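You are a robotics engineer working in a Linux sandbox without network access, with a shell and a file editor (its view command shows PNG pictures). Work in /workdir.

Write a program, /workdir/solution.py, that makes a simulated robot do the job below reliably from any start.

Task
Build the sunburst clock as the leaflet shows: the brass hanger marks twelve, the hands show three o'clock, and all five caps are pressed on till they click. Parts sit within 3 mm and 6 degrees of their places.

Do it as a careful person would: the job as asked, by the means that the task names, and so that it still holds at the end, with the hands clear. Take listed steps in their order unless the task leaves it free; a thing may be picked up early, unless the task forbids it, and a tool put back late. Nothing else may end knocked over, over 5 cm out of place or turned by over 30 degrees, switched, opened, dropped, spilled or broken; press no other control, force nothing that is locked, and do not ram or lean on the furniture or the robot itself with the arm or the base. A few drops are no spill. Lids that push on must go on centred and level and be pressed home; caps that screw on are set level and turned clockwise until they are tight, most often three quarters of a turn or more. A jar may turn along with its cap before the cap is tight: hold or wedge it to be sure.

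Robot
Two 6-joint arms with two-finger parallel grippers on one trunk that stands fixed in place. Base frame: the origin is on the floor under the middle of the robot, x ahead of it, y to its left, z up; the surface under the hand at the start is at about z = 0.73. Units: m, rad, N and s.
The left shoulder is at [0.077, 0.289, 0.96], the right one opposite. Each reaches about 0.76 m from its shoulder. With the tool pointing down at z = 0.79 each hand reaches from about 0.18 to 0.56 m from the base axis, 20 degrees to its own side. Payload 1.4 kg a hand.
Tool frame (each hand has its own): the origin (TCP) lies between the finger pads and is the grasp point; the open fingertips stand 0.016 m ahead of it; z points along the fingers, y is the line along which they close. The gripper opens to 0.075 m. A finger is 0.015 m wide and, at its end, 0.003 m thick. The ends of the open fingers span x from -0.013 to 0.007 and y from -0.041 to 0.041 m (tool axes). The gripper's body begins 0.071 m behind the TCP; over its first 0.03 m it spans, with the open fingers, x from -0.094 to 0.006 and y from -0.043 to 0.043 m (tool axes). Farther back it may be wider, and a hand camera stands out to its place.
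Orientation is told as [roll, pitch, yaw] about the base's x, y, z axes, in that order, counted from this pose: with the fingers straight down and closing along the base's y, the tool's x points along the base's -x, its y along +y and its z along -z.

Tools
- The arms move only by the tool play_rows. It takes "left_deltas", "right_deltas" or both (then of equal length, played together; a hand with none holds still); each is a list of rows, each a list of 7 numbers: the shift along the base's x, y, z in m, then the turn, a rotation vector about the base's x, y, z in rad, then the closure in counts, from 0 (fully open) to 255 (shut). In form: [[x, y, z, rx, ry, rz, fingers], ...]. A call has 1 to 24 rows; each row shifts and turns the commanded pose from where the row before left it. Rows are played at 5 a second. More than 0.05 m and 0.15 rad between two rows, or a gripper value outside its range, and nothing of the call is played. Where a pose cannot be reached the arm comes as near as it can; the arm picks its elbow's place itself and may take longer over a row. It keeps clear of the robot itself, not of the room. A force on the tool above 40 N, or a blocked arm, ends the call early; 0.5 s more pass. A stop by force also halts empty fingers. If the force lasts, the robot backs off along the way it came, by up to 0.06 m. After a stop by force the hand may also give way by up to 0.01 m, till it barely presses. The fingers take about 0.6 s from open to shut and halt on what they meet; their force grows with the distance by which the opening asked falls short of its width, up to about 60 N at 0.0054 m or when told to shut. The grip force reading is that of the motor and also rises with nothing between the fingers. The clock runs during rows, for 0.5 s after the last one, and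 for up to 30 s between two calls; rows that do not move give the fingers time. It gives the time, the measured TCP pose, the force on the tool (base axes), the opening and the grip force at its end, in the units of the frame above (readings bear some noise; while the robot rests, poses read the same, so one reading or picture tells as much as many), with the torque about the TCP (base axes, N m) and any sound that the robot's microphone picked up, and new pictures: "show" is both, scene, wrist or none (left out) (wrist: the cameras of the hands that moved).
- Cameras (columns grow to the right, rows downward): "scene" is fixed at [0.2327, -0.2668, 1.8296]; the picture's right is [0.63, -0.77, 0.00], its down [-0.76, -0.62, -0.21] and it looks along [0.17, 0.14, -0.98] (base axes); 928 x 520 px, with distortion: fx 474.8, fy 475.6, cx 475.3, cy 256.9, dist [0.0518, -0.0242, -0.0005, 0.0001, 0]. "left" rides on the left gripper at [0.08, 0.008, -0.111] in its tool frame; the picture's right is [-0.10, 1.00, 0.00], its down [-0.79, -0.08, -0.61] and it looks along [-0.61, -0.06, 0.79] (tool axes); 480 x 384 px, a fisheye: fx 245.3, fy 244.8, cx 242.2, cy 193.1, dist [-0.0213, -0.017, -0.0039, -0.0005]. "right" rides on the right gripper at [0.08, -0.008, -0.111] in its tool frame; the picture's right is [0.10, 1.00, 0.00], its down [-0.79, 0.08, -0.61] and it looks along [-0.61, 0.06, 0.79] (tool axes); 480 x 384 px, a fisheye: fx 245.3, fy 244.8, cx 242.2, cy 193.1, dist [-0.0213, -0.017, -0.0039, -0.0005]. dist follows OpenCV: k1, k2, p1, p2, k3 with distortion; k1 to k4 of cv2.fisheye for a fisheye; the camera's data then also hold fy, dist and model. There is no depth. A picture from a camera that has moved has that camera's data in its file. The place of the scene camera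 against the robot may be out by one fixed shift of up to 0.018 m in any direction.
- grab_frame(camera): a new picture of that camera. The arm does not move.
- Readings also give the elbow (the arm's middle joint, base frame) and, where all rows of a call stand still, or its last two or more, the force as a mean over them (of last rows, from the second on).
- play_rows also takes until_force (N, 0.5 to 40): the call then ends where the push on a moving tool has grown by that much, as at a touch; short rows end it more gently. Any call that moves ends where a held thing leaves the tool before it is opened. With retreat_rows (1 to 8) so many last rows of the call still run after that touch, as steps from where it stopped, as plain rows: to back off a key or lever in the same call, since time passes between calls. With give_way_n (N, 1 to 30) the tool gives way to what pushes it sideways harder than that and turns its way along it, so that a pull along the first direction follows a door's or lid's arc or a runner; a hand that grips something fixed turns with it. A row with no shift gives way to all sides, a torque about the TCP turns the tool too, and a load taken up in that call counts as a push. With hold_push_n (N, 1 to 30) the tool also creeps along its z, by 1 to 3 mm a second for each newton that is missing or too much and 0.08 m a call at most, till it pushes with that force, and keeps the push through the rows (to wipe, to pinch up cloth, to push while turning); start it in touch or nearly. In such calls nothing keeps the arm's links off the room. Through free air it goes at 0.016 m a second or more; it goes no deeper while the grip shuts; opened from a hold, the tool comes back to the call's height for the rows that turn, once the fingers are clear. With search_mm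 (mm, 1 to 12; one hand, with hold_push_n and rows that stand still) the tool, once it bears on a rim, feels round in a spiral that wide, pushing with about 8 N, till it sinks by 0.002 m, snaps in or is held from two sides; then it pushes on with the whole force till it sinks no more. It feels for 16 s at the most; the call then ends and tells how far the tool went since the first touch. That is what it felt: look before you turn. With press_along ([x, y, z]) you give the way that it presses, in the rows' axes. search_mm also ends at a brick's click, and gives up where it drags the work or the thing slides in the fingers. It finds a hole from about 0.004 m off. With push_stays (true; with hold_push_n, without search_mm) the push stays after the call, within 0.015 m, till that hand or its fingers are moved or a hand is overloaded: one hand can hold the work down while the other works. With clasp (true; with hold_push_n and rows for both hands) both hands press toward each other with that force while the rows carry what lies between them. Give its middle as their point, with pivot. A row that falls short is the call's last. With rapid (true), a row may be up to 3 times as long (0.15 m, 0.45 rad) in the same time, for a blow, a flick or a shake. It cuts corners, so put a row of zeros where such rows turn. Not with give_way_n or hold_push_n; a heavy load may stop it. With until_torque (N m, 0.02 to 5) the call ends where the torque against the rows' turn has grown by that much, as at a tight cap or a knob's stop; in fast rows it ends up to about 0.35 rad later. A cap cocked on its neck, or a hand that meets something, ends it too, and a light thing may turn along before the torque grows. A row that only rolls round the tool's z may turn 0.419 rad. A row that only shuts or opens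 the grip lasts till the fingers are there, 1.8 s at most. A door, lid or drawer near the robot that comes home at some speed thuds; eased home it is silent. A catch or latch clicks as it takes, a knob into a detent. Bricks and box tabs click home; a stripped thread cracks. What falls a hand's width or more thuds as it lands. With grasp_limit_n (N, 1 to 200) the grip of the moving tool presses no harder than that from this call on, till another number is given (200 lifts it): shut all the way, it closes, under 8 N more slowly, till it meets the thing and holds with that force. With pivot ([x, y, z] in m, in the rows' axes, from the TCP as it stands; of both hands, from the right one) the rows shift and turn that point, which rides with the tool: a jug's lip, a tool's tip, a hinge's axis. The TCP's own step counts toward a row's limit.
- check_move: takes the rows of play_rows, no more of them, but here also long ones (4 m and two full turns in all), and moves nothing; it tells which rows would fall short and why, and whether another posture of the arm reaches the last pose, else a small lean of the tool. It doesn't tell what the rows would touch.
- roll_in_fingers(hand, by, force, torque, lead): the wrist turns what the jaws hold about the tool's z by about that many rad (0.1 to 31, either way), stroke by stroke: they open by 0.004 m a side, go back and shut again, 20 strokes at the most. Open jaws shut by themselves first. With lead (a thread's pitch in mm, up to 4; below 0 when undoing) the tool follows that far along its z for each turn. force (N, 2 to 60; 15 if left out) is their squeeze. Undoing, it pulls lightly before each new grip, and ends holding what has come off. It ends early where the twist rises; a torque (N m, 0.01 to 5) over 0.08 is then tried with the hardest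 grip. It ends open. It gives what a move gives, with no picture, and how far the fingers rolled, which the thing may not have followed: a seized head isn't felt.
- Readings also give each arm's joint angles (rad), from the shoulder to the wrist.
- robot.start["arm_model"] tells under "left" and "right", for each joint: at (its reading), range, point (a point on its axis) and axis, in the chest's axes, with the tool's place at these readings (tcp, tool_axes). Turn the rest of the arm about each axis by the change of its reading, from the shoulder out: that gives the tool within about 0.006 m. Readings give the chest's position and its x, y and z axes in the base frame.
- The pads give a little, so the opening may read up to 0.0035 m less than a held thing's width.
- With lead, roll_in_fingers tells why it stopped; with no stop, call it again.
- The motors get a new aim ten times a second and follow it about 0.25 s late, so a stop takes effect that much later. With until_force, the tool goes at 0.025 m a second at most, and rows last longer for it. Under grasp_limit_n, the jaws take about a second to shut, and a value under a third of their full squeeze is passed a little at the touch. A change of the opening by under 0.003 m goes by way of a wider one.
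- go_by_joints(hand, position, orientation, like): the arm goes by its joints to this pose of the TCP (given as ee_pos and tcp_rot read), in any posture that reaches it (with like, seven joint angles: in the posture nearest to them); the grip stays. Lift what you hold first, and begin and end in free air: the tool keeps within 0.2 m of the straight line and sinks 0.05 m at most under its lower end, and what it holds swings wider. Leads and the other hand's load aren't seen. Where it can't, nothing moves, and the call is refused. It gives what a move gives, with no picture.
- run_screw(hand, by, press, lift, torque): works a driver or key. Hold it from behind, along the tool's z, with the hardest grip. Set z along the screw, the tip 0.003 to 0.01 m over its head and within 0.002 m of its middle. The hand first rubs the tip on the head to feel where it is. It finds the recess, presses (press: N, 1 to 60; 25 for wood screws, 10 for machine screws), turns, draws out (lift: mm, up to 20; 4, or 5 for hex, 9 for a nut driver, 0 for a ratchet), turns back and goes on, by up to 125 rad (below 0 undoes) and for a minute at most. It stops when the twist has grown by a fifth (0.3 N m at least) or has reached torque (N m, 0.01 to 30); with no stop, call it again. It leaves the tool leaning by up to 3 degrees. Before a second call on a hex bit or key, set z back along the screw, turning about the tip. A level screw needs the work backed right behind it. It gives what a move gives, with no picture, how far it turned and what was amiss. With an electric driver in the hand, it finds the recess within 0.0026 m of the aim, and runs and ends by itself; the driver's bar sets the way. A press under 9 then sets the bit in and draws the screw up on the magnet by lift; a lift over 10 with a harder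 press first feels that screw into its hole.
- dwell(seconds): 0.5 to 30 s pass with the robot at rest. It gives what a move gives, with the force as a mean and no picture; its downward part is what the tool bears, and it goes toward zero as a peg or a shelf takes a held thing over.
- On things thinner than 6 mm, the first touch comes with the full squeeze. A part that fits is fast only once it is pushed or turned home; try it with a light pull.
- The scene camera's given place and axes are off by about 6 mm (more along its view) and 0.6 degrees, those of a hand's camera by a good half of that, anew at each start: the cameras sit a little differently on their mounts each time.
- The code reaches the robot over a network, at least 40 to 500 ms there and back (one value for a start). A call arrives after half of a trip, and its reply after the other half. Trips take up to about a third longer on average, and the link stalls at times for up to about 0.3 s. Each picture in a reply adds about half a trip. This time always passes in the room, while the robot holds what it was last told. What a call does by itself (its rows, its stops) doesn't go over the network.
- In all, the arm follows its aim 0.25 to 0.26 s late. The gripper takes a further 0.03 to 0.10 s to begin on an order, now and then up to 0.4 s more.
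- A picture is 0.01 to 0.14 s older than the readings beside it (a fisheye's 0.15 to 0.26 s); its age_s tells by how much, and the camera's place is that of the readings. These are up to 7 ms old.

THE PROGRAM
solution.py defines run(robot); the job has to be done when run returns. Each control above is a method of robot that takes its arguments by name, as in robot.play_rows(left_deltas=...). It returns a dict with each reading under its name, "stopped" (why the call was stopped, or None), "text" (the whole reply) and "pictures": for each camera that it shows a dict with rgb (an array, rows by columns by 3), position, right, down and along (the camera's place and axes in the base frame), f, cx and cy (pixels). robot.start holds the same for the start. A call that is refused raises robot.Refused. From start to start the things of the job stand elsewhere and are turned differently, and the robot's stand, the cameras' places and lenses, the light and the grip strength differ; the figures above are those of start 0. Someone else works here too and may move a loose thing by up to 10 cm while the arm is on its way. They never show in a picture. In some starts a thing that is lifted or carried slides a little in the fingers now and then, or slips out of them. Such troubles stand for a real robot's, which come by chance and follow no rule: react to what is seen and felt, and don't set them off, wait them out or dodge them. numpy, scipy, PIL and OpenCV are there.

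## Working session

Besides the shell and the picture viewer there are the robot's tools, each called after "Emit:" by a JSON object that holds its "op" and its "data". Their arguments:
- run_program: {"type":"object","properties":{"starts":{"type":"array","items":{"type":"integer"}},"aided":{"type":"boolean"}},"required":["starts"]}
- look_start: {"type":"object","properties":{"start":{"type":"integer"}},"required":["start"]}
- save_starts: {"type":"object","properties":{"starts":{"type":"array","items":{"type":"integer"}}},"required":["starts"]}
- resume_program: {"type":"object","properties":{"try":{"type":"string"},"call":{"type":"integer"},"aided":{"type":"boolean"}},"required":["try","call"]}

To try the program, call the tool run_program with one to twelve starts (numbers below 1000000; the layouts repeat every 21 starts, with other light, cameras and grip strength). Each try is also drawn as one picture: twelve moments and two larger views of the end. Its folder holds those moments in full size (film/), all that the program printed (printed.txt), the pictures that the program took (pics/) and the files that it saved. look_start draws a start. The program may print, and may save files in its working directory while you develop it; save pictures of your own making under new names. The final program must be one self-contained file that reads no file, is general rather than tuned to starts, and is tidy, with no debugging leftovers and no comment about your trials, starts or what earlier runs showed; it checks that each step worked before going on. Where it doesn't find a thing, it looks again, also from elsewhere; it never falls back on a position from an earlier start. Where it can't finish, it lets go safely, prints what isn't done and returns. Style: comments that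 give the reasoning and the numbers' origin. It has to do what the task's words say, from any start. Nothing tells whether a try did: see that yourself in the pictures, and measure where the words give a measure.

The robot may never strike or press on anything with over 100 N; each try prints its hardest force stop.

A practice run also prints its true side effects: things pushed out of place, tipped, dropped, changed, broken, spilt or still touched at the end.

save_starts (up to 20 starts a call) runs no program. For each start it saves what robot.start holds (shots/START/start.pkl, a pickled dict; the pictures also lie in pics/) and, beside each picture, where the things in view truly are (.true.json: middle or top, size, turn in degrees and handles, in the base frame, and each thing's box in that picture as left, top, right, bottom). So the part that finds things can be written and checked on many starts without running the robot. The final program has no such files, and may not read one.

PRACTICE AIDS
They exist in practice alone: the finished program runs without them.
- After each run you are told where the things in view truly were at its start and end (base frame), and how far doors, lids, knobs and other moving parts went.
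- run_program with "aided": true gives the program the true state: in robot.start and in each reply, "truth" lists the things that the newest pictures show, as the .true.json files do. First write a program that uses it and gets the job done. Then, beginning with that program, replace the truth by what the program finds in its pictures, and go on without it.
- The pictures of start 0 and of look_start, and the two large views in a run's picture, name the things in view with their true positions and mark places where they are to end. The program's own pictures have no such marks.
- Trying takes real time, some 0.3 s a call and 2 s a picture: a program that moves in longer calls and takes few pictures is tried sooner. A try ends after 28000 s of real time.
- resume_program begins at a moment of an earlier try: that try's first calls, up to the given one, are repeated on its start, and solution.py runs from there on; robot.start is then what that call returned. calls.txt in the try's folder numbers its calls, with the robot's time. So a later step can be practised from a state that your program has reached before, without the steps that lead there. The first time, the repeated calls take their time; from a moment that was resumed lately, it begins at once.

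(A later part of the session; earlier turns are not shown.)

View /workdir/view/leaf.png

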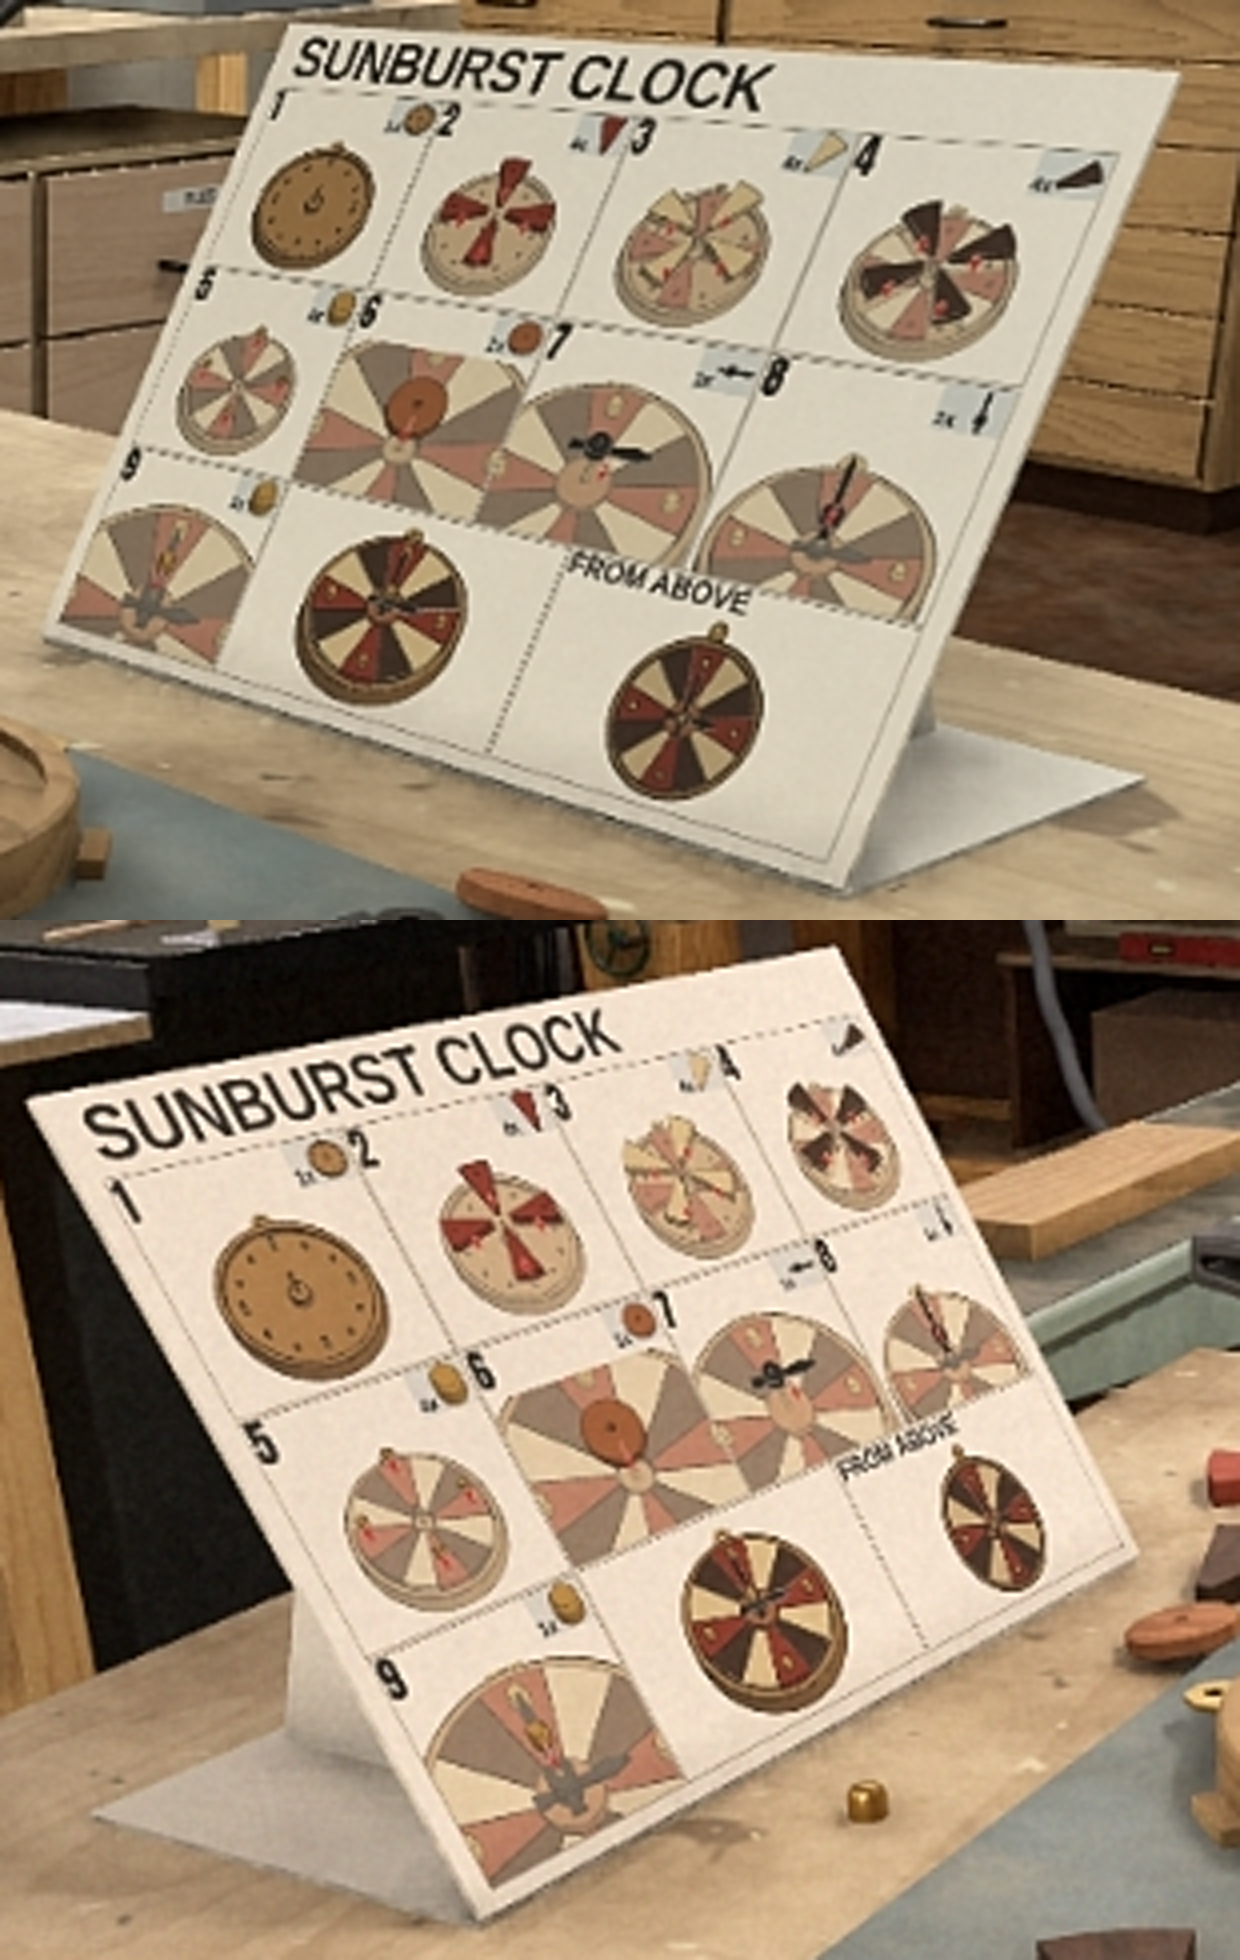

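```bash
cd /workdir; python3 -c "
import cv2,numpy as np
im=cv2.imread('/workdir/shots/7/pics/000_scene.png')
a=cv2.resize(im[220:330,340:540],None,fx=7,fy=7,interpolation=cv2.INTER_CUBIC)
b=cv2.resize(im[275:385,560:760],None,fx=7,fy=7,interpolation=cv2.INTER_CUBIC)
cv2.imwrite('/workdir/view/a.png',np.vstack([a,b]))
"
python3 -c "
import json,glob,collections,numpy as np
P=collections.defaultdict(list)
for s in range(21):
    th={}
    for ss in (s,s+21):
      for c in ('scene','left','right'):
        try: d=json.load(open(f'shots/{ss}/pics/000_{c}.true.json'))
        except: continue
        for t in d['things']:
            th[(t['name'],round(t['centre'][0],2),round(t['centre'][1],2))]=t
    for k,t in th.items(): P[t['name'].split()[-1]].append(t['centre']+[t['yaw'],t['tilt'],s])
for k,v in P.items():
    v=np.array(v); print(k,v.min(0),v.max(0)); 
w=np.array(P['wedge']); print(np.histogram(w[:,4],bins=[0,1,3,6,9,12,15,18,21,30,90]))
print(np.array(P['rosette']))
print(np.array(P['cap']))
import matplotlib; matplotlib.use('Agg')
" 
```

```text
wedge [   0.22    -0.747    0.737 -180.       0.       0.   ] [  0.708   0.303   0.747 180.     22.     20.   ]
rosette [   0.297   -0.583    0.735 -172.       0.       0.   ] [ 7.43e-01 -8.40e-02  7.44e-01  1.69e+02  1.80e+01  2.00e+01]
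hand [  0.515  -0.618   0.75  -90.      0.      0.   ] [  0.597  -0.418   0.75  -90.      0.     20.   ]
cap [   0.303   -0.25     0.736 -172.       0.       0.   ] [  0.664   0.304   0.745 159.    180.     20.   ]
(array([199,   0,   0,  17,  12,  10,   8,   3,   3,   0]), array([ 0,  1,  3,  6,  9, 12, 15, 18, 21, 30, 90]))
[[ 4.73e-01 -4.78e-01  7.44e-01 -3.30e+01  0.00e+00  0.00e+00]
 [ 6.47e-01 -2.79e-01  7.40e-01  2.00e+00  1.10e+01  1.00e+00]
 [ 6.56e-01 -2.47e-01  7.35e-01 -1.66e+02  0.00e+00  2.00e+00]
 [ 6.55e-01 -3.02e-01  7.35e-01 -6.80e+01  0.00e+00  3.00e+00]
 [ 6.50e-01 -1.45e-01  7.35e-01 -1.72e+02  0.00e+00  4.00e+00]
 [ 2.97e-01 -2.74e-01  7.35e-01  7.00e+00  0.00e+00  5.00e+00]
 [ 6.74e-01 -1.94e-01  7.35e-01  1.80e+01  0.00e+00  6.00e+00]
 [ 6.32e-01 -3.97e-01  7.42e-01 -4.50e+01  1.80e+01  7.00e+00]
 [ 6.70e-01 -5.83e-01  7.35e-01 -3.90e+01  0.00e+00  8.00e+00]
 [ 6.59e-01 -1.93e-01  7.35e-01  1.43e+02  0.00e+00  9.00e+00]
 [ 5.94e-01 -1.39e-01  7.44e-01 -4.00e+00  0.00e+00  1.00e+01]
 [ 6.56e-01 -3.83e-01  7.35e-01  1.60e+02  0.00e+00  1.10e+01]
 [ 6.70e-01 -8.40e-02  7.35e-01  9.50e+01  0.00e+00  1.20e+01]
 [ 6.74e-01 -3.98e-01  7.35e-01 -8.70e+01  0.00e+00  1.30e+01]
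 [ 6.66e-01 -1.23e-01  7.35e-01 -1.20e+02  0.00e+00  1.40e+01]
 [ 6.55e-01 -2.07e-01  7.35e-01 -4.00e+01  0.00e+00  1.50e+01]
 [ 3.07e-01 -4.36e-01  7.40e-01 -9.80e+01  1.30e+01  1.60e+01]
 [ 6.50e-01 -4.91e-01  7.35e-01 -9.20e+01  0.00e+00  1.70e+01]
 [ 5.95e-01 -3.64e-01  7.40e-01  1.69e+02  1.20e+01  1.80e+01]
 [ 7.43e-01 -4.39e-01  7.35e-01  6.30e+01  0.00e+00  1.90e+01]
 [ 6.75e-01 -5.16e-01  7.35e-01  1.49e+02  0.00e+00  2.00e+01]]
[[ 5.56e-01  1.42e-01  7.45e-01 -1.72e+02  0.00e+00  0.00e+00]
 [ 6.12e-01  2.01e-01  7.45e-01 -1.55e+02  0.00e+00  1.00e+00]
 [ 4.23e-01  1.28e-01  7.45e-01  6.40e+01  0.00e+00  2.00e+00]
 [ 4.07e-01 -3.90e-02  7.45e-01  1.24e+02  0.00e+00  3.00e+00]
 [ 3.79e-01  2.23e-01  7.36e-01  1.31e+02  0.00e+00  4.00e+00]
 [ 5.43e-01  5.40e-02  7.45e-01 -3.10e+01  0.00e+00  5.00e+00]
 [ 3.32e-01  2.37e-01  7.36e-01  2.10e+01  0.00e+00  6.00e+00]
 [ 5.74e-01  2.36e-01  7.36e-01  8.50e+01  1.80e+02  7.00e+00]
 [ 3.03e-01  3.70e-02  7.36e-01 -9.30e+01  0.00e+00  8.00e+00]
 [ 6.64e-01 -7.80e-02  7.36e-01 -7.60e+01  0.00e+00  9.00e+00]
 [ 6.59e-01 -9.40e-02  7.36e-01  1.59e+02  0.00e+00  1.00e+01]
 [ 3.75e-01  2.39e-01  7.36e-01  1.30e+02  0.00e+00  1.10e+01]
 [ 6.20e-01 -2.10e-02  7.45e-01 -1.60e+01  0.00e+00  1.20e+01]
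 [ 6.53e-01 -1.63e-01  7.36e-01 -2.40e+01  0.00e+00  1.30e+01]
 [ 4.41e-01  3.04e-01  7.36e-01 -2.20e+01  0.00e+00  1.40e+01]
 [ 4.25e-01  1.69e-01  7.45e-01  1.40e+02  0.00e+00  1.50e+01]
 [ 6.51e-01  7.00e-03  7.36e-01 -9.60e+01  1.80e+02  1.60e+01]
 [ 6.53e-01  6.00e-03  7.36e-01  1.38e+02  0.00e+00  1.70e+01]
 [ 6.19e-01 -2.50e-01  7.36e-01 -1.03e+02  0.00e+00  1.80e+01]
 [ 6.10e-01 -1.81e-01  7.36e-01 -1.02e+02  0.00e+00  1.80e+01]
 [ 4.99e-01  1.51e-01  7.45e-01 -4.90e+01  0.00e+00  1.90e+01]
 [ 5.39e-01  2.38e-01  7.36e-01  7.00e+00  0.00e+00  2.00e+01]]Traceback (most recent call last):
  File "<string>", line 18, in <module>
    import matplotlib; matplotlib.use('Agg')
    ^^^^^^^^^^^^^^^^^
ModuleNotFoundError: No module named 'matplotlib'
```

View /workdir/view/a.png

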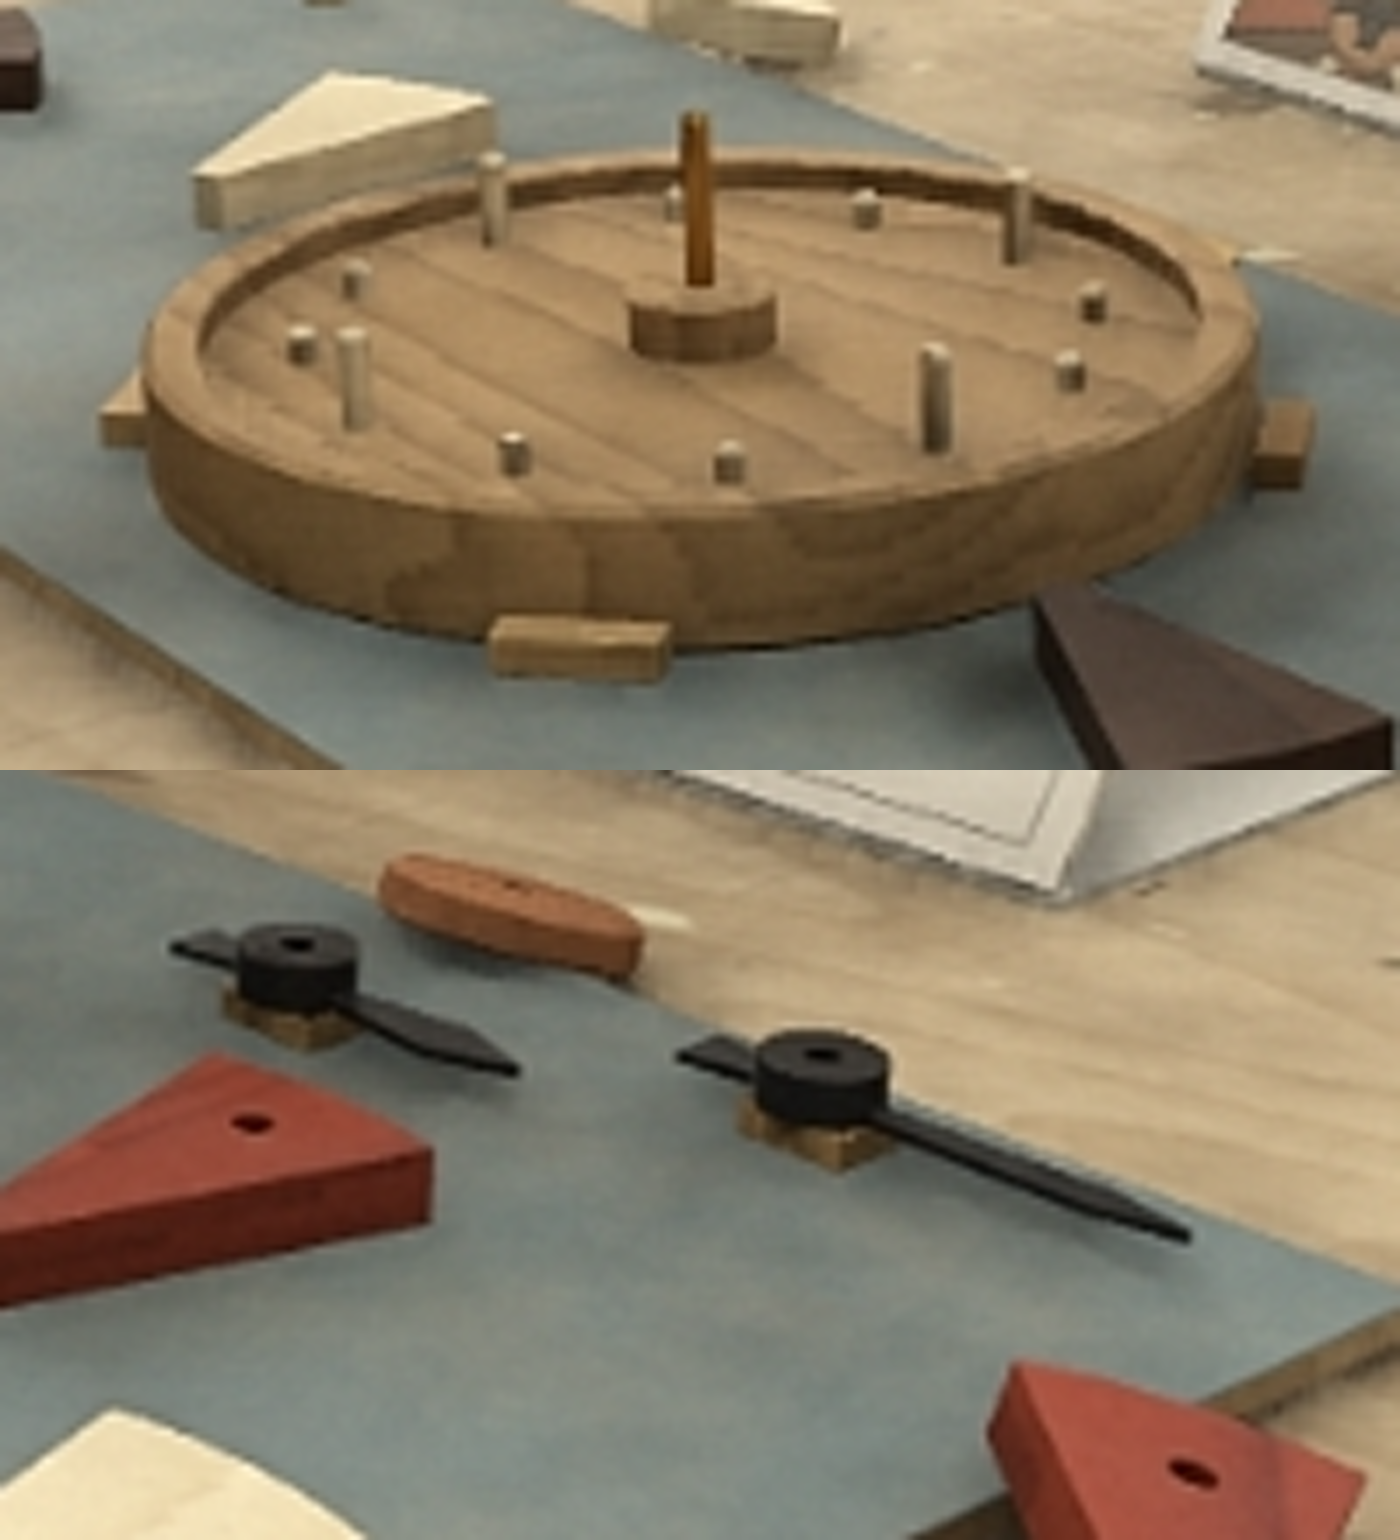

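```bash
cd /workdir; python3 -c "
import json,glob,collections,numpy as np
for s in range(21):
    th={}
    for ss in (s,s+21):
      for c in ('scene','left','right'):
        try: d=json.load(open(f'shots/{ss}/pics/000_{c}.true.json'))
        except: continue
        for t in d['things']:
            th[(t['name'],round(t['centre'][0],2),round(t['centre'][1],2))]=t
    far=sorted([ (round(min(np.hypot(t['centre'][0]-.06,t['centre'][1]-sy) for sy in (.3,-.3)),3),t['name'][:9]) for t in th.values()])[::-1][:4]
    print(s,[t['centre'][:2] for k,t in sorted(th.items()) if 'hand' in k[0]],[(float(a),b) for a,b in far])
"
python3 -c "
import cv2,numpy as np
ims=[]
for s in (7,16,28,37):
    im=cv2.imread(f'/workdir/shots/{s}/pics/000_left.png'); ims.append(cv2.resize(im,None,fx=1.5,fy=1.5,interpolation=cv2.INTER_CUBIC))
cv2.imwrite('/workdir/view/a.png',np.vstack([np.hstack(ims[:2]),np.hstack(ims[2:])]))
"; pip list 2>/dev/null | head -40; which gcc g++ cc
```

```text
0 [[0.597, -0.518], [0.565, -0.418]] [(0.654, 'padauk cl'), (0.58, 'long minu'), (0.543, 'padauk cl'), (0.521, 'brass clo')]
1 [[0.597, -0.518], [0.565, -0.418]] [(0.666, 'padauk cl'), (0.655, 'maple clo'), (0.604, 'walnut cl'), (0.587, 'clock ros')]
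2 [[0.597, -0.518], [0.565, -0.418]] [(0.664, 'padauk cl'), (0.641, 'walnut cl'), (0.625, 'maple clo'), (0.598, 'clock ros')]
3 [[0.597, -0.518], [0.565, -0.418]] [(0.595, 'clock ros'), (0.58, 'long minu'), (0.566, 'walnut cl'), (0.527, 'maple clo')]
4 [[0.597, -0.518], [0.565, -0.418]] [(0.663, 'walnut cl'), (0.641, 'padauk cl'), (0.616, 'padauk cl'), (0.61, 'clock ros')]
5 [[0.597, -0.518], [0.565, -0.418]] [(0.677, 'maple clo'), (0.655, 'maple clo'), (0.58, 'long minu'), (0.542, 'brass clo')]
6 [[0.597, -0.518], [0.565, -0.418]] [(0.66, 'padauk cl'), (0.623, 'clock ros'), (0.618, 'maple clo'), (0.58, 'long minu')]
7 [[0.597, -0.518], [0.565, -0.418]] [(0.637, 'maple clo'), (0.58, 'long minu'), (0.58, 'clock ros'), (0.555, 'padauk cl')]
8 [[0.597, -0.518], [0.565, -0.418]] [(0.672, 'clock ros'), (0.645, 'maple clo'), (0.637, 'padauk cl'), (0.58, 'long minu')]
9 [[0.597, -0.518], [0.565, -0.418]] [(0.644, 'brass clo'), (0.608, 'clock ros'), (0.58, 'long minu'), (0.536, 'padauk cl')]
10 [[0.597, -0.618], [0.565, -0.518]] [(0.677, 'padauk cl'), (0.633, 'brass clo'), (0.624, 'long minu'), (0.558, 'clock ros')]
11 [[0.597, -0.518], [0.565, -0.418]] [(0.642, 'walnut cl'), (0.621, 'maple clo'), (0.61, 'padauk cl'), (0.602, 'clock ros')]
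12 [[0.597, -0.568], [0.565, -0.468]] [(0.668, 'maple clo'), (0.654, 'padauk cl'), (0.647, 'clock ros'), (0.626, 'brass clo')]
13 [[0.597, -0.518], [0.565, -0.418]] [(0.633, 'maple clo'), (0.622, 'clock ros'), (0.609, 'brass clo'), (0.58, 'long minu')]
14 [[0.597, -0.518], [0.565, -0.418]] [(0.632, 'maple clo'), (0.631, 'clock ros'), (0.608, 'padauk cl'), (0.58, 'long minu')]
15 [[0.597, -0.518], [0.565, -0.418]] [(0.65, 'walnut cl'), (0.642, 'padauk cl'), (0.602, 'clock ros'), (0.58, 'long minu')]
16 [[0.597, -0.518], [0.565, -0.418]] [(0.695, 'maple clo'), (0.669, 'maple clo'), (0.66, 'brass clo'), (0.605, 'maple clo')]
17 [[0.597, -0.568], [0.565, -0.468]] [(0.662, 'brass clo'), (0.62, 'clock ros'), (0.602, 'walnut cl'), (0.6, 'long minu')]
18 [[0.547, -0.618], [0.515, -0.518]] [(0.617, 'walnut cl'), (0.595, 'padauk cl'), (0.587, 'maple clo'), (0.582, 'long minu')]
19 [[0.597, -0.518], [0.565, -0.418]] [(0.697, 'clock ros'), (0.583, 'walnut cl'), (0.58, 'long minu'), (0.536, 'maple clo')]
20 [[0.597, -0.518], [0.565, -0.418]] [(0.652, 'clock ros'), (0.58, 'long minu'), (0.578, 'walnut cl'), (0.526, 'maple clo')]which: no gcc in (/usr/local/sbin:/usr/local/bin:/usr/sbin:/usr/bin:/sbin:/bin)
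which: no g++ in (/usr/local/sbin:/usr/local/bin:/usr/sbin:/usr/bin:/sbin:/bin)
which: no cc in (/usr/local/sbin:/usr/local/bin:/usr/sbin:/usr/bin:/sbin:/bin)
```

View /workdir/view/a.png

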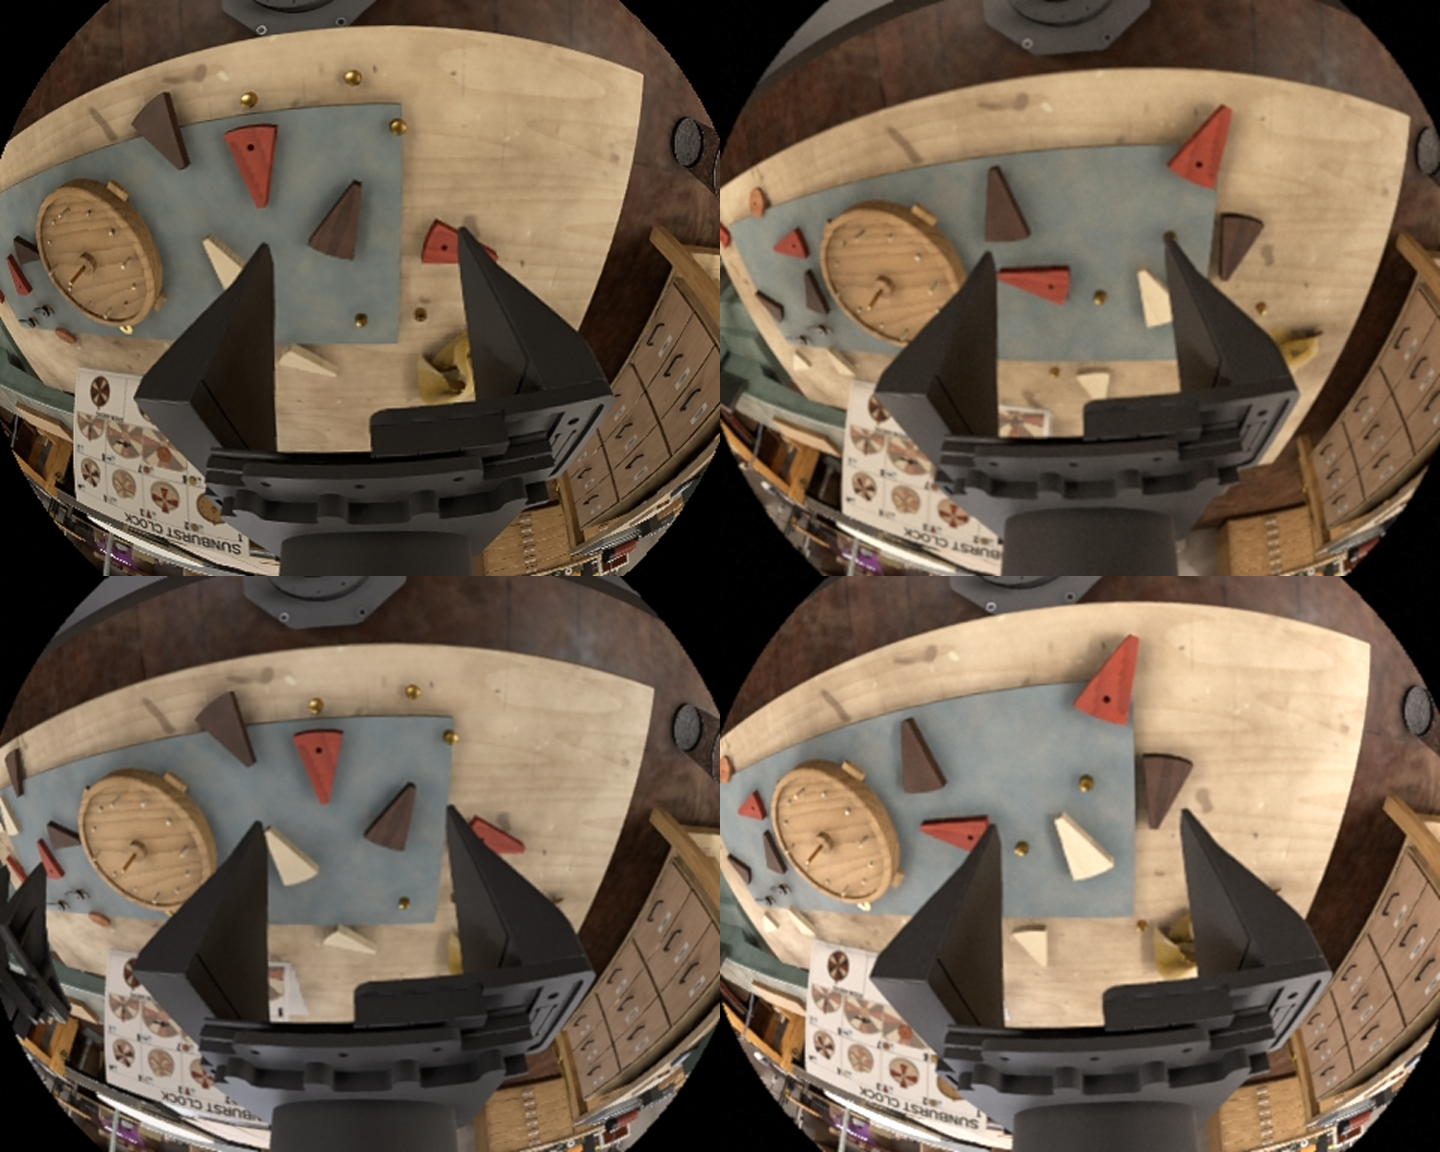

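```bash
mkdir -p /workdir/src /workdir/exp && cd /workdir && cat > exp/lib0.py <<'EOF'
import numpy as np, cv2, pickle, time
from scipy.spatial.transform import Rotation as Rot
R0=np.diag([-1.,1.,-1.])
def rotv(v): return Rot.from_rotvec(np.asarray(v,float)).as_matrix()
def logr(R): return Rot.from_matrix(R).as_rotvec()
def Rz(a): return rotv([0,0,a])
def Ry(a): return rotv([0,a,0])
def Rx(a): return rotv([a,0,0])
def rpy(r): return Rz(r[2])@Ry(r[1])@Rx(r[0])@R0
def pose(R,p):
    T=np.eye(4); T[:3,:3]=R; T[:3,3]=p; return T
def cam_pose(p):
    R=np.array([p['right'],p['down'],p['along']],float).T
    u,_,vt=np.linalg.svd(R); return pose(u@vt,p['position'])
def project(pic,Pc):
    Pc=np.atleast_2d(Pc); k=pic['dist']
    if pic['model']=='fisheye':
        r=np.hypot(Pc[:,0],Pc[:,1])+1e-12; t=np.arctan2(r,Pc[:,2]); t2=t*t
        s=t*(1+t2*(k[0]+t2*(k[1]+t2*(k[2]+t2*k[3]))))/r
        x,y=Pc[:,0]*s,Pc[:,1]*s
    else:
        a,b=Pc[:,0]/Pc[:,2],Pc[:,1]/Pc[:,2]; r2=a*a+b*b; s=1+r2*(k[0]+r2*(k[1]+r2*k[4]))
        x=a*s+2*k[2]*a*b+k[3]*(r2+2*a*a); y=b*s+k[2]*(r2+2*b*b)+2*k[3]*a*b
    return np.stack([pic['f']*x+pic['cx'],pic['fy']*y+pic['cy']],1)
def rays(pic,uv):
    uv=np.atleast_2d(np.asarray(uv,float)); k=pic['dist']
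    x=(uv[:,0]-pic['cx'])/pic['f']; y=(uv[:,1]-pic['cy'])/pic['fy']
    if pic['model']=='fisheye':
        td=np.hypot(x,y)+1e-12; t=td.copy()
        for _ in range(12):
            t2=t*t; t=td/(1+t2*(k[0]+t2*(k[1]+t2*(k[2]+t2*k[3]))))
        return np.stack([x/td*np.sin(t),y/td*np.sin(t),np.cos(t)],1)
    a,b=x.copy(),y.copy()
    for _ in range(12):
        r2=a*a+b*b; s=1+r2*(k[0]+r2*(k[1]+r2*k[4]))
        a,b=(x-2*k[2]*a*b-k[3]*(r2+2*a*a))/s,(y-k[2]*(r2+2*b*b)-2*k[3]*a*b)/s
    d=np.stack([a,b,np.ones_like(a)],1); return d/np.linalg.norm(d,axis=1)[:,None]
def onplane(pic,uv,z,T=None):
    T=cam_pose(pic) if T is None else T
    d=rays(pic,uv)@T[:3,:3].T
    return T[:3,3]+d*((z-T[2,3])/d[:,2])[:,None]
class Kin:
    def __init__(s,start,side):
        m=start['arm_model'][side]; s.J=[0,1,3,4,5,6]
        C=np.array(start['chest axes']).T; c=np.array(start['chest position'])
        s.at=np.array(m['at'])[s.J]; s.rng=np.array(m['range'])[s.J]
        s.pt=np.array(m['point'])[s.J]@C.T+c; s.ax=np.array(m['axis'])[s.J]@C.T
        s.ax/=np.linalg.norm(s.ax,axis=1)[:,None]
        u,_,vt=np.linalg.svd(C@np.array(m['tool_axes']).T)
        s.T0=pose(u@vt,C@np.array(m['tcp'])+c)
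    def fk(s,q,jac=False):
        T=np.eye(4); A=[];P=[]
        for i in range(6):
            A.append(T[:3,:3]@s.ax[i]); P.append(T[:3,:3]@s.pt[i]+T[:3,3])
            R=cv2.Rodrigues(s.ax[i]*(q[i]-s.at[i]))[0]; T=T@pose(R,s.pt[i]-R@s.pt[i])
        T=T@s.T0
        if not jac: return T
        A=np.array(A);P=np.array(P)
        return T,np.vstack([np.cross(A,T[:3,3]-P).T,A.T]),A,P
    def ik(s,T,q=None):
        q=s.at.copy() if q is None else q.copy()
        for _ in range(60):
            F,J,_,_=s.fk(q,True)
            e=np.r_[T[:3,3]-F[:3,3],logr(T[:3,:3]@F[:3,:3].T)]
            if np.abs(e).max()<1e-5: break
            dq=np.linalg.solve(J.T@J+1e-4*np.eye(6),J.T@e); dq*=min(1,0.3/np.abs(dq).max())
            q=np.clip(q+dq,s.rng[:,0],s.rng[:,1])
        return q,np.linalg.norm(e[:3]),np.linalg.norm(e[3:])
LOG=[]
class Arm:
    def __init__(s,robot,side):
        s.r=robot; s.side=side; s.last=robot.start; s.cmd=s.meas(); s.grip=0; s.kin=Kin(robot.start,side)
    def meas(s,d=None):
        d=d or s.last; return pose(rpy(d[s.side+'_tcp_rot']),d[s.side+'_ee_pos'])
    def play(s,rows,tag='',**kw):
        rows=[[float(x) for x in r] for r in rows]
        d=s.r.play_rows(**{s.side+'_deltas':rows},**kw)
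        for r in rows: s.cmd=pose(rotv(r[3:6])@s.cmd[:3,:3],s.cmd[:3,3]+r[:3])
        s.last=d; s.grip=rows[-1][6]
        M=s.meas(); LOG.append(dict(side=s.side,tag=tag,cmd=s.cmd.copy(),d=d,rows=rows,kw=kw))
        print(s.side[0],tag,'t',d['clock'],'pos',M[:3,3],'err',np.round((M[:3,3]-s.cmd[:3,3])*1e3,1),np.round(np.degrees(logr(M[:3,:3]@s.cmd[:3,:3].T)),2),'F',d[s.side+'_ft_force'],'w',d[s.side+'_width'],d['stopped'] or '')
        return d
    def goto(s,T,tag='',grip=None,step=0.03,astep=0.12,hold=2,**kw):
        grip=s.grip if grip is None else grip
        dp=T[:3,3]-s.cmd[:3,3]; dr=logr(T[:3,:3]@s.cmd[:3,:3].T)
        n=int(max(1,np.ceil(np.linalg.norm(dp)/step),np.ceil(np.linalg.norm(dr)/astep)))
        rows=[list(dp/n)+list(dr/n)+[grip]]*n+[[0]*6+[grip]]*hold
        while len(rows)>24:
            s.play(rows[:20],tag); rows=rows[20:]
        return s.play(rows,tag,**kw)
def tool(p,yaw=0,tilt=0,az=0):
    "tilt: fingers lean outward along azimuth az (deg)"
    a=np.radians(az)
    return pose(rotv(np.radians(tilt)*np.array([np.sin(a),-np.cos(a),0]))@Rz(np.radians(yaw))@R0,np.array(p,float))
def save():
    pickle.dump(LOG,open('log.pkl','wb'))
EOF
python3 -c "
import sys; sys.path.insert(0,'exp')
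from lib0 import *
np.set_printoptions(precision=4,suppress=True,linewidth=160)
for s,uv in ((2,(516,247)),(9,(511,232)),(14,(505,299)),(12,(524,274)),(18,(523,259)),(19,(515,255)),(10,(526,257))):
    d=pickle.load(open(f'shots/{s}/start.pkl','rb')); print(s,onplane(d['pictures']['scene'],uv,0.775))
k=Kin(d,'right')
for tilt in (0,10,20,30,35,40,45,50,55):
  out=[]
  for yaw in (0,45,90):
    best=0
    for r in np.arange(0.4,0.8,0.005):
        q,ep,er=k.ik(tool([0.06+r,-0.3,0.745],yaw,tilt,0))
        if ep<1e-3 and er<1e-2: best=r;qb=q
    out.append(round(best,3))
  print(tilt,out,qb)
"

```

```text
2 [[ 0.4584 -0.1884  0.775 ]]
9 [[ 0.4634 -0.18    0.775 ]]
14 [[ 0.4665 -0.1831  0.775 ]]
12 [[ 0.4546 -0.2498  0.775 ]]
18 [[ 0.414  -0.3067  0.775 ]]
19 [[ 0.4675 -0.2001  0.775 ]]
10 [[ 0.4556 -0.2821  0.775 ]]
0 [np.float64(0.49), np.float64(0.5), np.float64(0.53)] [ 0.0834  1.4042  0.4807  1.2568  1.5708 -1.4878]
10 [np.float64(0.53), np.float64(0.545), np.float64(0.575)] [ 0.0809  1.48    0.3405  1.1471  1.5848 -1.4914]
20 [np.float64(0.575), np.float64(0.585), np.float64(0.615)] [ 0.0792  1.4766  0.3904  0.9266  1.5978 -1.4967]
30 [np.float64(0.615), np.float64(0.625), np.float64(0.655)] [ 0.0773  1.5845  0.2399  0.7949  1.6092 -1.5041]
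35 [np.float64(0.635), np.float64(0.645), np.float64(0.67)] [ 0.0769  1.522   0.4127  0.5975  1.6147 -1.508 ]
40 [np.float64(0.655), np.float64(0.665), np.float64(0.685)] [ 0.0765  1.5268  0.4539  0.4642  1.6197 -1.5124]
45 [np.float64(0.675), np.float64(0.68), np.float64(0.7)] [ 0.0759  1.565   0.4321  0.3606  1.6242 -1.5173]
50 [np.float64(0.69), np.float64(0.695), np.float64(0.715)] [ 0.0753  1.6851  0.2471  0.3382  1.6282 -1.5226]
55 [np.float64(0.705), np.float64(0.71), np.float64(0.725)] [ 0.0751  1.6778  0.3288  0.1764  1.632  -1.5279]
```

```bash
cd /workdir && cat > exp/e1.py <<'EOF'
def run(robot):
    np.set_printoptions(precision=4,suppress=True,linewidth=200)
    print([k for k in robot.start], [m for m in dir(robot) if not m.startswith('_')])
    R=Arm(robot,'right'); L=Arm(robot,'left')
    R.play([[0]*7]*2,'zero'); R.play([[0]*7]*2,'zero')
    L.goto(tool([0.40,0.25,0.90]),'l',show='wrist')
    R.goto(tool([0.46,-0.185,0.90]),'high',show='both')
    print([ (t['name'],t['centre']) for t in R.last['truth']] if isinstance(R.last.get('truth'),list) else R.last.get('truth'))
    R.goto(tool([0.46,-0.185,0.84]),'mid',show='wrist')
    for i in range(4): R.play([[0.001,0,0,0,0,0,0]],'x+1')
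    for i in range(4): R.play([[-0.001,0,0,0,0,0,0]],'x-1')
    for i in range(4): R.play([[0,0.001,0,0,0,0,0]],'y+1')
    for i in range(4): R.play([[0,-0.001,0,0,0,0,0]],'y-1')
    for i in range(4): R.play([[0,0,0.001,0,0,0,0]],'z+1')
    for i in range(4): R.play([[0,0,-0.001,0,0,0,0]],'z-1')
    R.play([[0]*7]*5,'zero')
    for yaw in (45,90,-45,-90):
        R.goto(tool([0.46,-0.185,0.84],yaw),'yaw%d'%yaw,show='wrist')
    R.goto(tool([0.46,-0.185,0.84],0,20,15),'tilt20',show='wrist')
    R.goto(tool([0.46,-0.185,0.86],0,40,15),'tilt40',show='wrist')
    R.goto(tool([0.40,-0.185,0.84],0,0,15),'near',show='wrist')
    R.goto(tool([0.39,-0.185,0.805],0,0,15),'near low',show='wrist')
    R.goto(tool([0.39,-0.185,0.805],0,0,15),'shut',grip=255,hold=4,show='wrist')
    R.goto(tool([0.39,-0.185,0.805],0,0,15),'half',grip=128,hold=4,show='wrist')
    R.goto(tool([0.39,-0.185,0.86],0,0,15),'up',grip=0)
    R.goto(tool([0.56,-0.42,0.83],0,25,-10),'hands',show='wrist')
    R.goto(tool([0.56,-0.42,0.80],0,25,-10),'hands',show='both')
    L.goto(tool([0.574,0.236,0.80],0,25,-5),'cap',show='wrist')
    L.goto(tool([0.574,0.236,0.775],0,25,-5),'cap',show='both')
    print(L.last['text'])
    save()
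EOF
cat exp/lib0.py exp/e1.py > solution.py
```

```text
(no output)
```

Emit:
{"op": "run_program", "data": {"starts": [7], "aided": true}}

```text
start 7: the program ran to its end; ended at 65 s after 45 calls; force stops 0; side effects: none; picture: runs/004_start7/film.png
truly, at the start (base frame, m): padauk clock wedge middle [0.48, 0.277, 0.737], turned -105.0 degrees; maple clock wedge middle [0.377, -0.536, 0.746], turned 0.0 degrees; walnut clock wedge middle [0.329, -0.02, 0.747], turned -151.0 degrees; padauk clock wedge middle [0.483, -0.452, 0.746], turned 0.0 degrees; maple clock wedge middle [0.661, 0.089, 0.74], turned -123.0 degrees; walnut clock wedge middle [0.307, -0.454, 0.743], turned -176.0 degrees; padauk clock wedge middle [0.377, 0.072, 0.746], turned 180.0 degrees; maple clock wedge middle [0.393, -0.636, 0.737], turned 100.0 degrees; walnut clock wedge middle [0.439, 0.152, 0.746], turned -23.0 degrees; padauk clock wedge middle [0.51, -0.625, 0.74], turned 36.0 degrees; maple clock wedge middle [0.49, 0.016, 0.746], turned 23.0 degrees; walnut clock wedge middle [0.442, -0.362, 0.746], turned -102.0 degrees; clock rosette middle [0.632, -0.397, 0.742], turned -45.0 degrees; short hour hand middle [0.565, -0.418, 0.75], turned -90.0 degrees; long minute hand middle [0.597, -0.518, 0.75], turned -90.0 degrees; brass clock cap middle [0.574, 0.236, 0.736], turned 85.0 degrees
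truly, at the end (base frame, m): padauk clock wedge middle [0.48, 0.277, 0.737], turned -105.0 degrees; maple clock wedge middle [0.377, -0.536, 0.746], turned 0.0 degrees; walnut clock wedge middle [0.329, -0.02, 0.747], turned -151.0 degrees; padauk clock wedge middle [0.483, -0.452, 0.746], turned 0.0 degrees; maple clock wedge middle [0.661, 0.089, 0.74], turned -123.0 degrees; walnut clock wedge middle [0.307, -0.454, 0.743], turned -176.0 degrees; padauk clock wedge middle [0.377, 0.072, 0.746], turned 180.0 degrees; maple clock wedge middle [0.393, -0.636, 0.737], turned 100.0 degrees; walnut clock wedge middle [0.439, 0.152, 0.746], turned -23.0 degrees; padauk clock wedge middle [0.51, -0.625, 0.74], turned 36.0 degrees; maple clock wedge middle [0.49, 0.016, 0.746], turned 23.0 degrees; walnut clock wedge middle [0.442, -0.362, 0.746], turned -102.0 degrees; clock rosette middle [0.632, -0.397, 0.742], turned -45.0 degrees; short hour hand middle [0.565, -0.418, 0.75], turned -90.0 degrees; long minute hand middle [0.597, -0.518, 0.75], turned -90.0 degrees; brass clock cap middle [0.574, 0.236, 0.736], turned 85.0 degrees
[-0.1 -2.2 -3.1] [ 0.    0.57 -0.88] F [5.0, 1.2, 0.2] w 0.0751 
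r yaw90 t 34.8 pos [ 0.4587 -0.1862  0.835 ] err [-1.3 -1.2 -5. ] [-0.17  0.98 -0.79] F [6.0, 1.8, -0.3] w 0.0751 
r yaw-45 t 39.8 pos [ 0.458  -0.1837  0.835 ] err [-2.   1.3 -5. ] [-0.05  0.77  0.71] F [6.1, 1.8, -1.2] w 0.0751 
r yaw-90 t 42.3 pos [ 0.4586 -0.1847  0.8359] err [-1.4  0.3 -4.1] [-0.12  0.8   0.39] F [5.5, 0.4, -0.5] w 0.0751 
r tilt20 t 46.1 pos [ 0.4598 -0.1877  0.8363] err [-0.2 -2.7 -3.7] [-0.25  0.9  -0.67] F [5.6, 0.7, 0.2] w 0.0751 
r tilt40 t 47.7 pos [ 0.4602 -0.1864  0.8569] err [ 0.2 -1.4 -3.1] [-0.11  0.86 -0.56] F [5.5, 0.3, -0.2] w 0.0751 
r near t 50.0 pos [ 0.3993 -0.1873  0.8417] err [-0.7 -2.3  1.7] [-0.17 -0.17  0.29] F [-5.6, -2.8, -0.3] w 0.0751 
r near low t 51.4 pos [ 0.3923 -0.1859  0.8106] err [ 2.3 -0.9  5.6] [-0.11 -0.69  0.29] F [0.2, -0.7, 2.9] w 0.0751 
r shut t 53.6 pos [ 0.3916 -0.1857  0.8099] err [ 1.6 -0.7  4.9] [-0.11 -0.63 -0.  ] F [-0.9, 0.8, 1.5] w 0.0 
r half t 55.5 pos [ 0.3914 -0.1856  0.8099] err [ 1.4 -0.6  4.9] [-0.11 -0.63 -0.  ] F [-0.6, -0.6, 1.6] w 0.0371 
r up t 56.9 pos [ 0.3871 -0.1869  0.8542] err [-2.9 -1.9 -5.8] [-0.57  0.8   0.12] F [0.4, 0.4, -2.4] w 0.0751 
r hands t 59.9 pos [ 0.5584 -0.4188  0.8339] err [-1.6  1.2  3.9] [-0.27  0.07 -0.16] F [-2.7, 0.5, 1.5] w 0.0751 
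r hands t 61.1 pos [ 0.5626 -0.4202  0.8091] err [ 2.6 -0.2  9.1] [-0.41 -0.62 -0.12] F [0.0, 0.9, 2.3] w 0.0751 
l cap t 63.6 pos [0.5716 0.2343 0.8042] err [-2.4 -1.7  4.2] [-0.44  0.08 -0.03] F [-2.7, -0.5, 0.3] w 0.0751 
l cap t 64.9 pos [0.5762 0.2344 0.7836] err [ 2.2 -1.6  8.6] [-0.53 -0.72 -0.08] F [0.2, -1.0, 1.4] w 0.0751 
clock: 64.9
left_ee_pos: [0.5762, 0.2344, 0.7836]
left_tcp_rot: [-0.051, -0.447, 0.012]
left_ft_force: [0.2, -1.0, 1.4]
left_mean force: [0.77, -0.91, 2.24]
left_torque: [-0.03, 0.06, 0.02]
left_width: 0.0751
left_grasp_force: 0.2
left_joint angles: [0.119, 0.897, 0.0, 1.347, 0.45, 1.578, 0.119]
left_elbow: [0.285, 0.2729, 1.1252]
right_ee_pos: [0.5623, -0.4202, 0.8087]
right_tcp_rot: [-0.089, -0.44, 0.019]
right_ft_force: [-0.2, 0.9, 2.3]
right_mean force: [0.63, 0.19, 1.57]
right_torque: [-0.03, 0.08, -0.07]
right_width: 0.0751
right_grasp_force: 0.1
right_joint angles: [-0.222, 0.84, 0.0, 1.347, 0.508, 1.557, -0.218]
right_elbow: [0.2709, -0.3479, 1.1359]
left joints allow a turn about the tool's z of: [2.094, -1.92]
chest position: [0.0001, 0.0001, 0.9599]
chest axes: [[1.0, 0.0, 0.0], [0.0, 1.0, 0.0], [0.0, 0.0, 1.0]]
```

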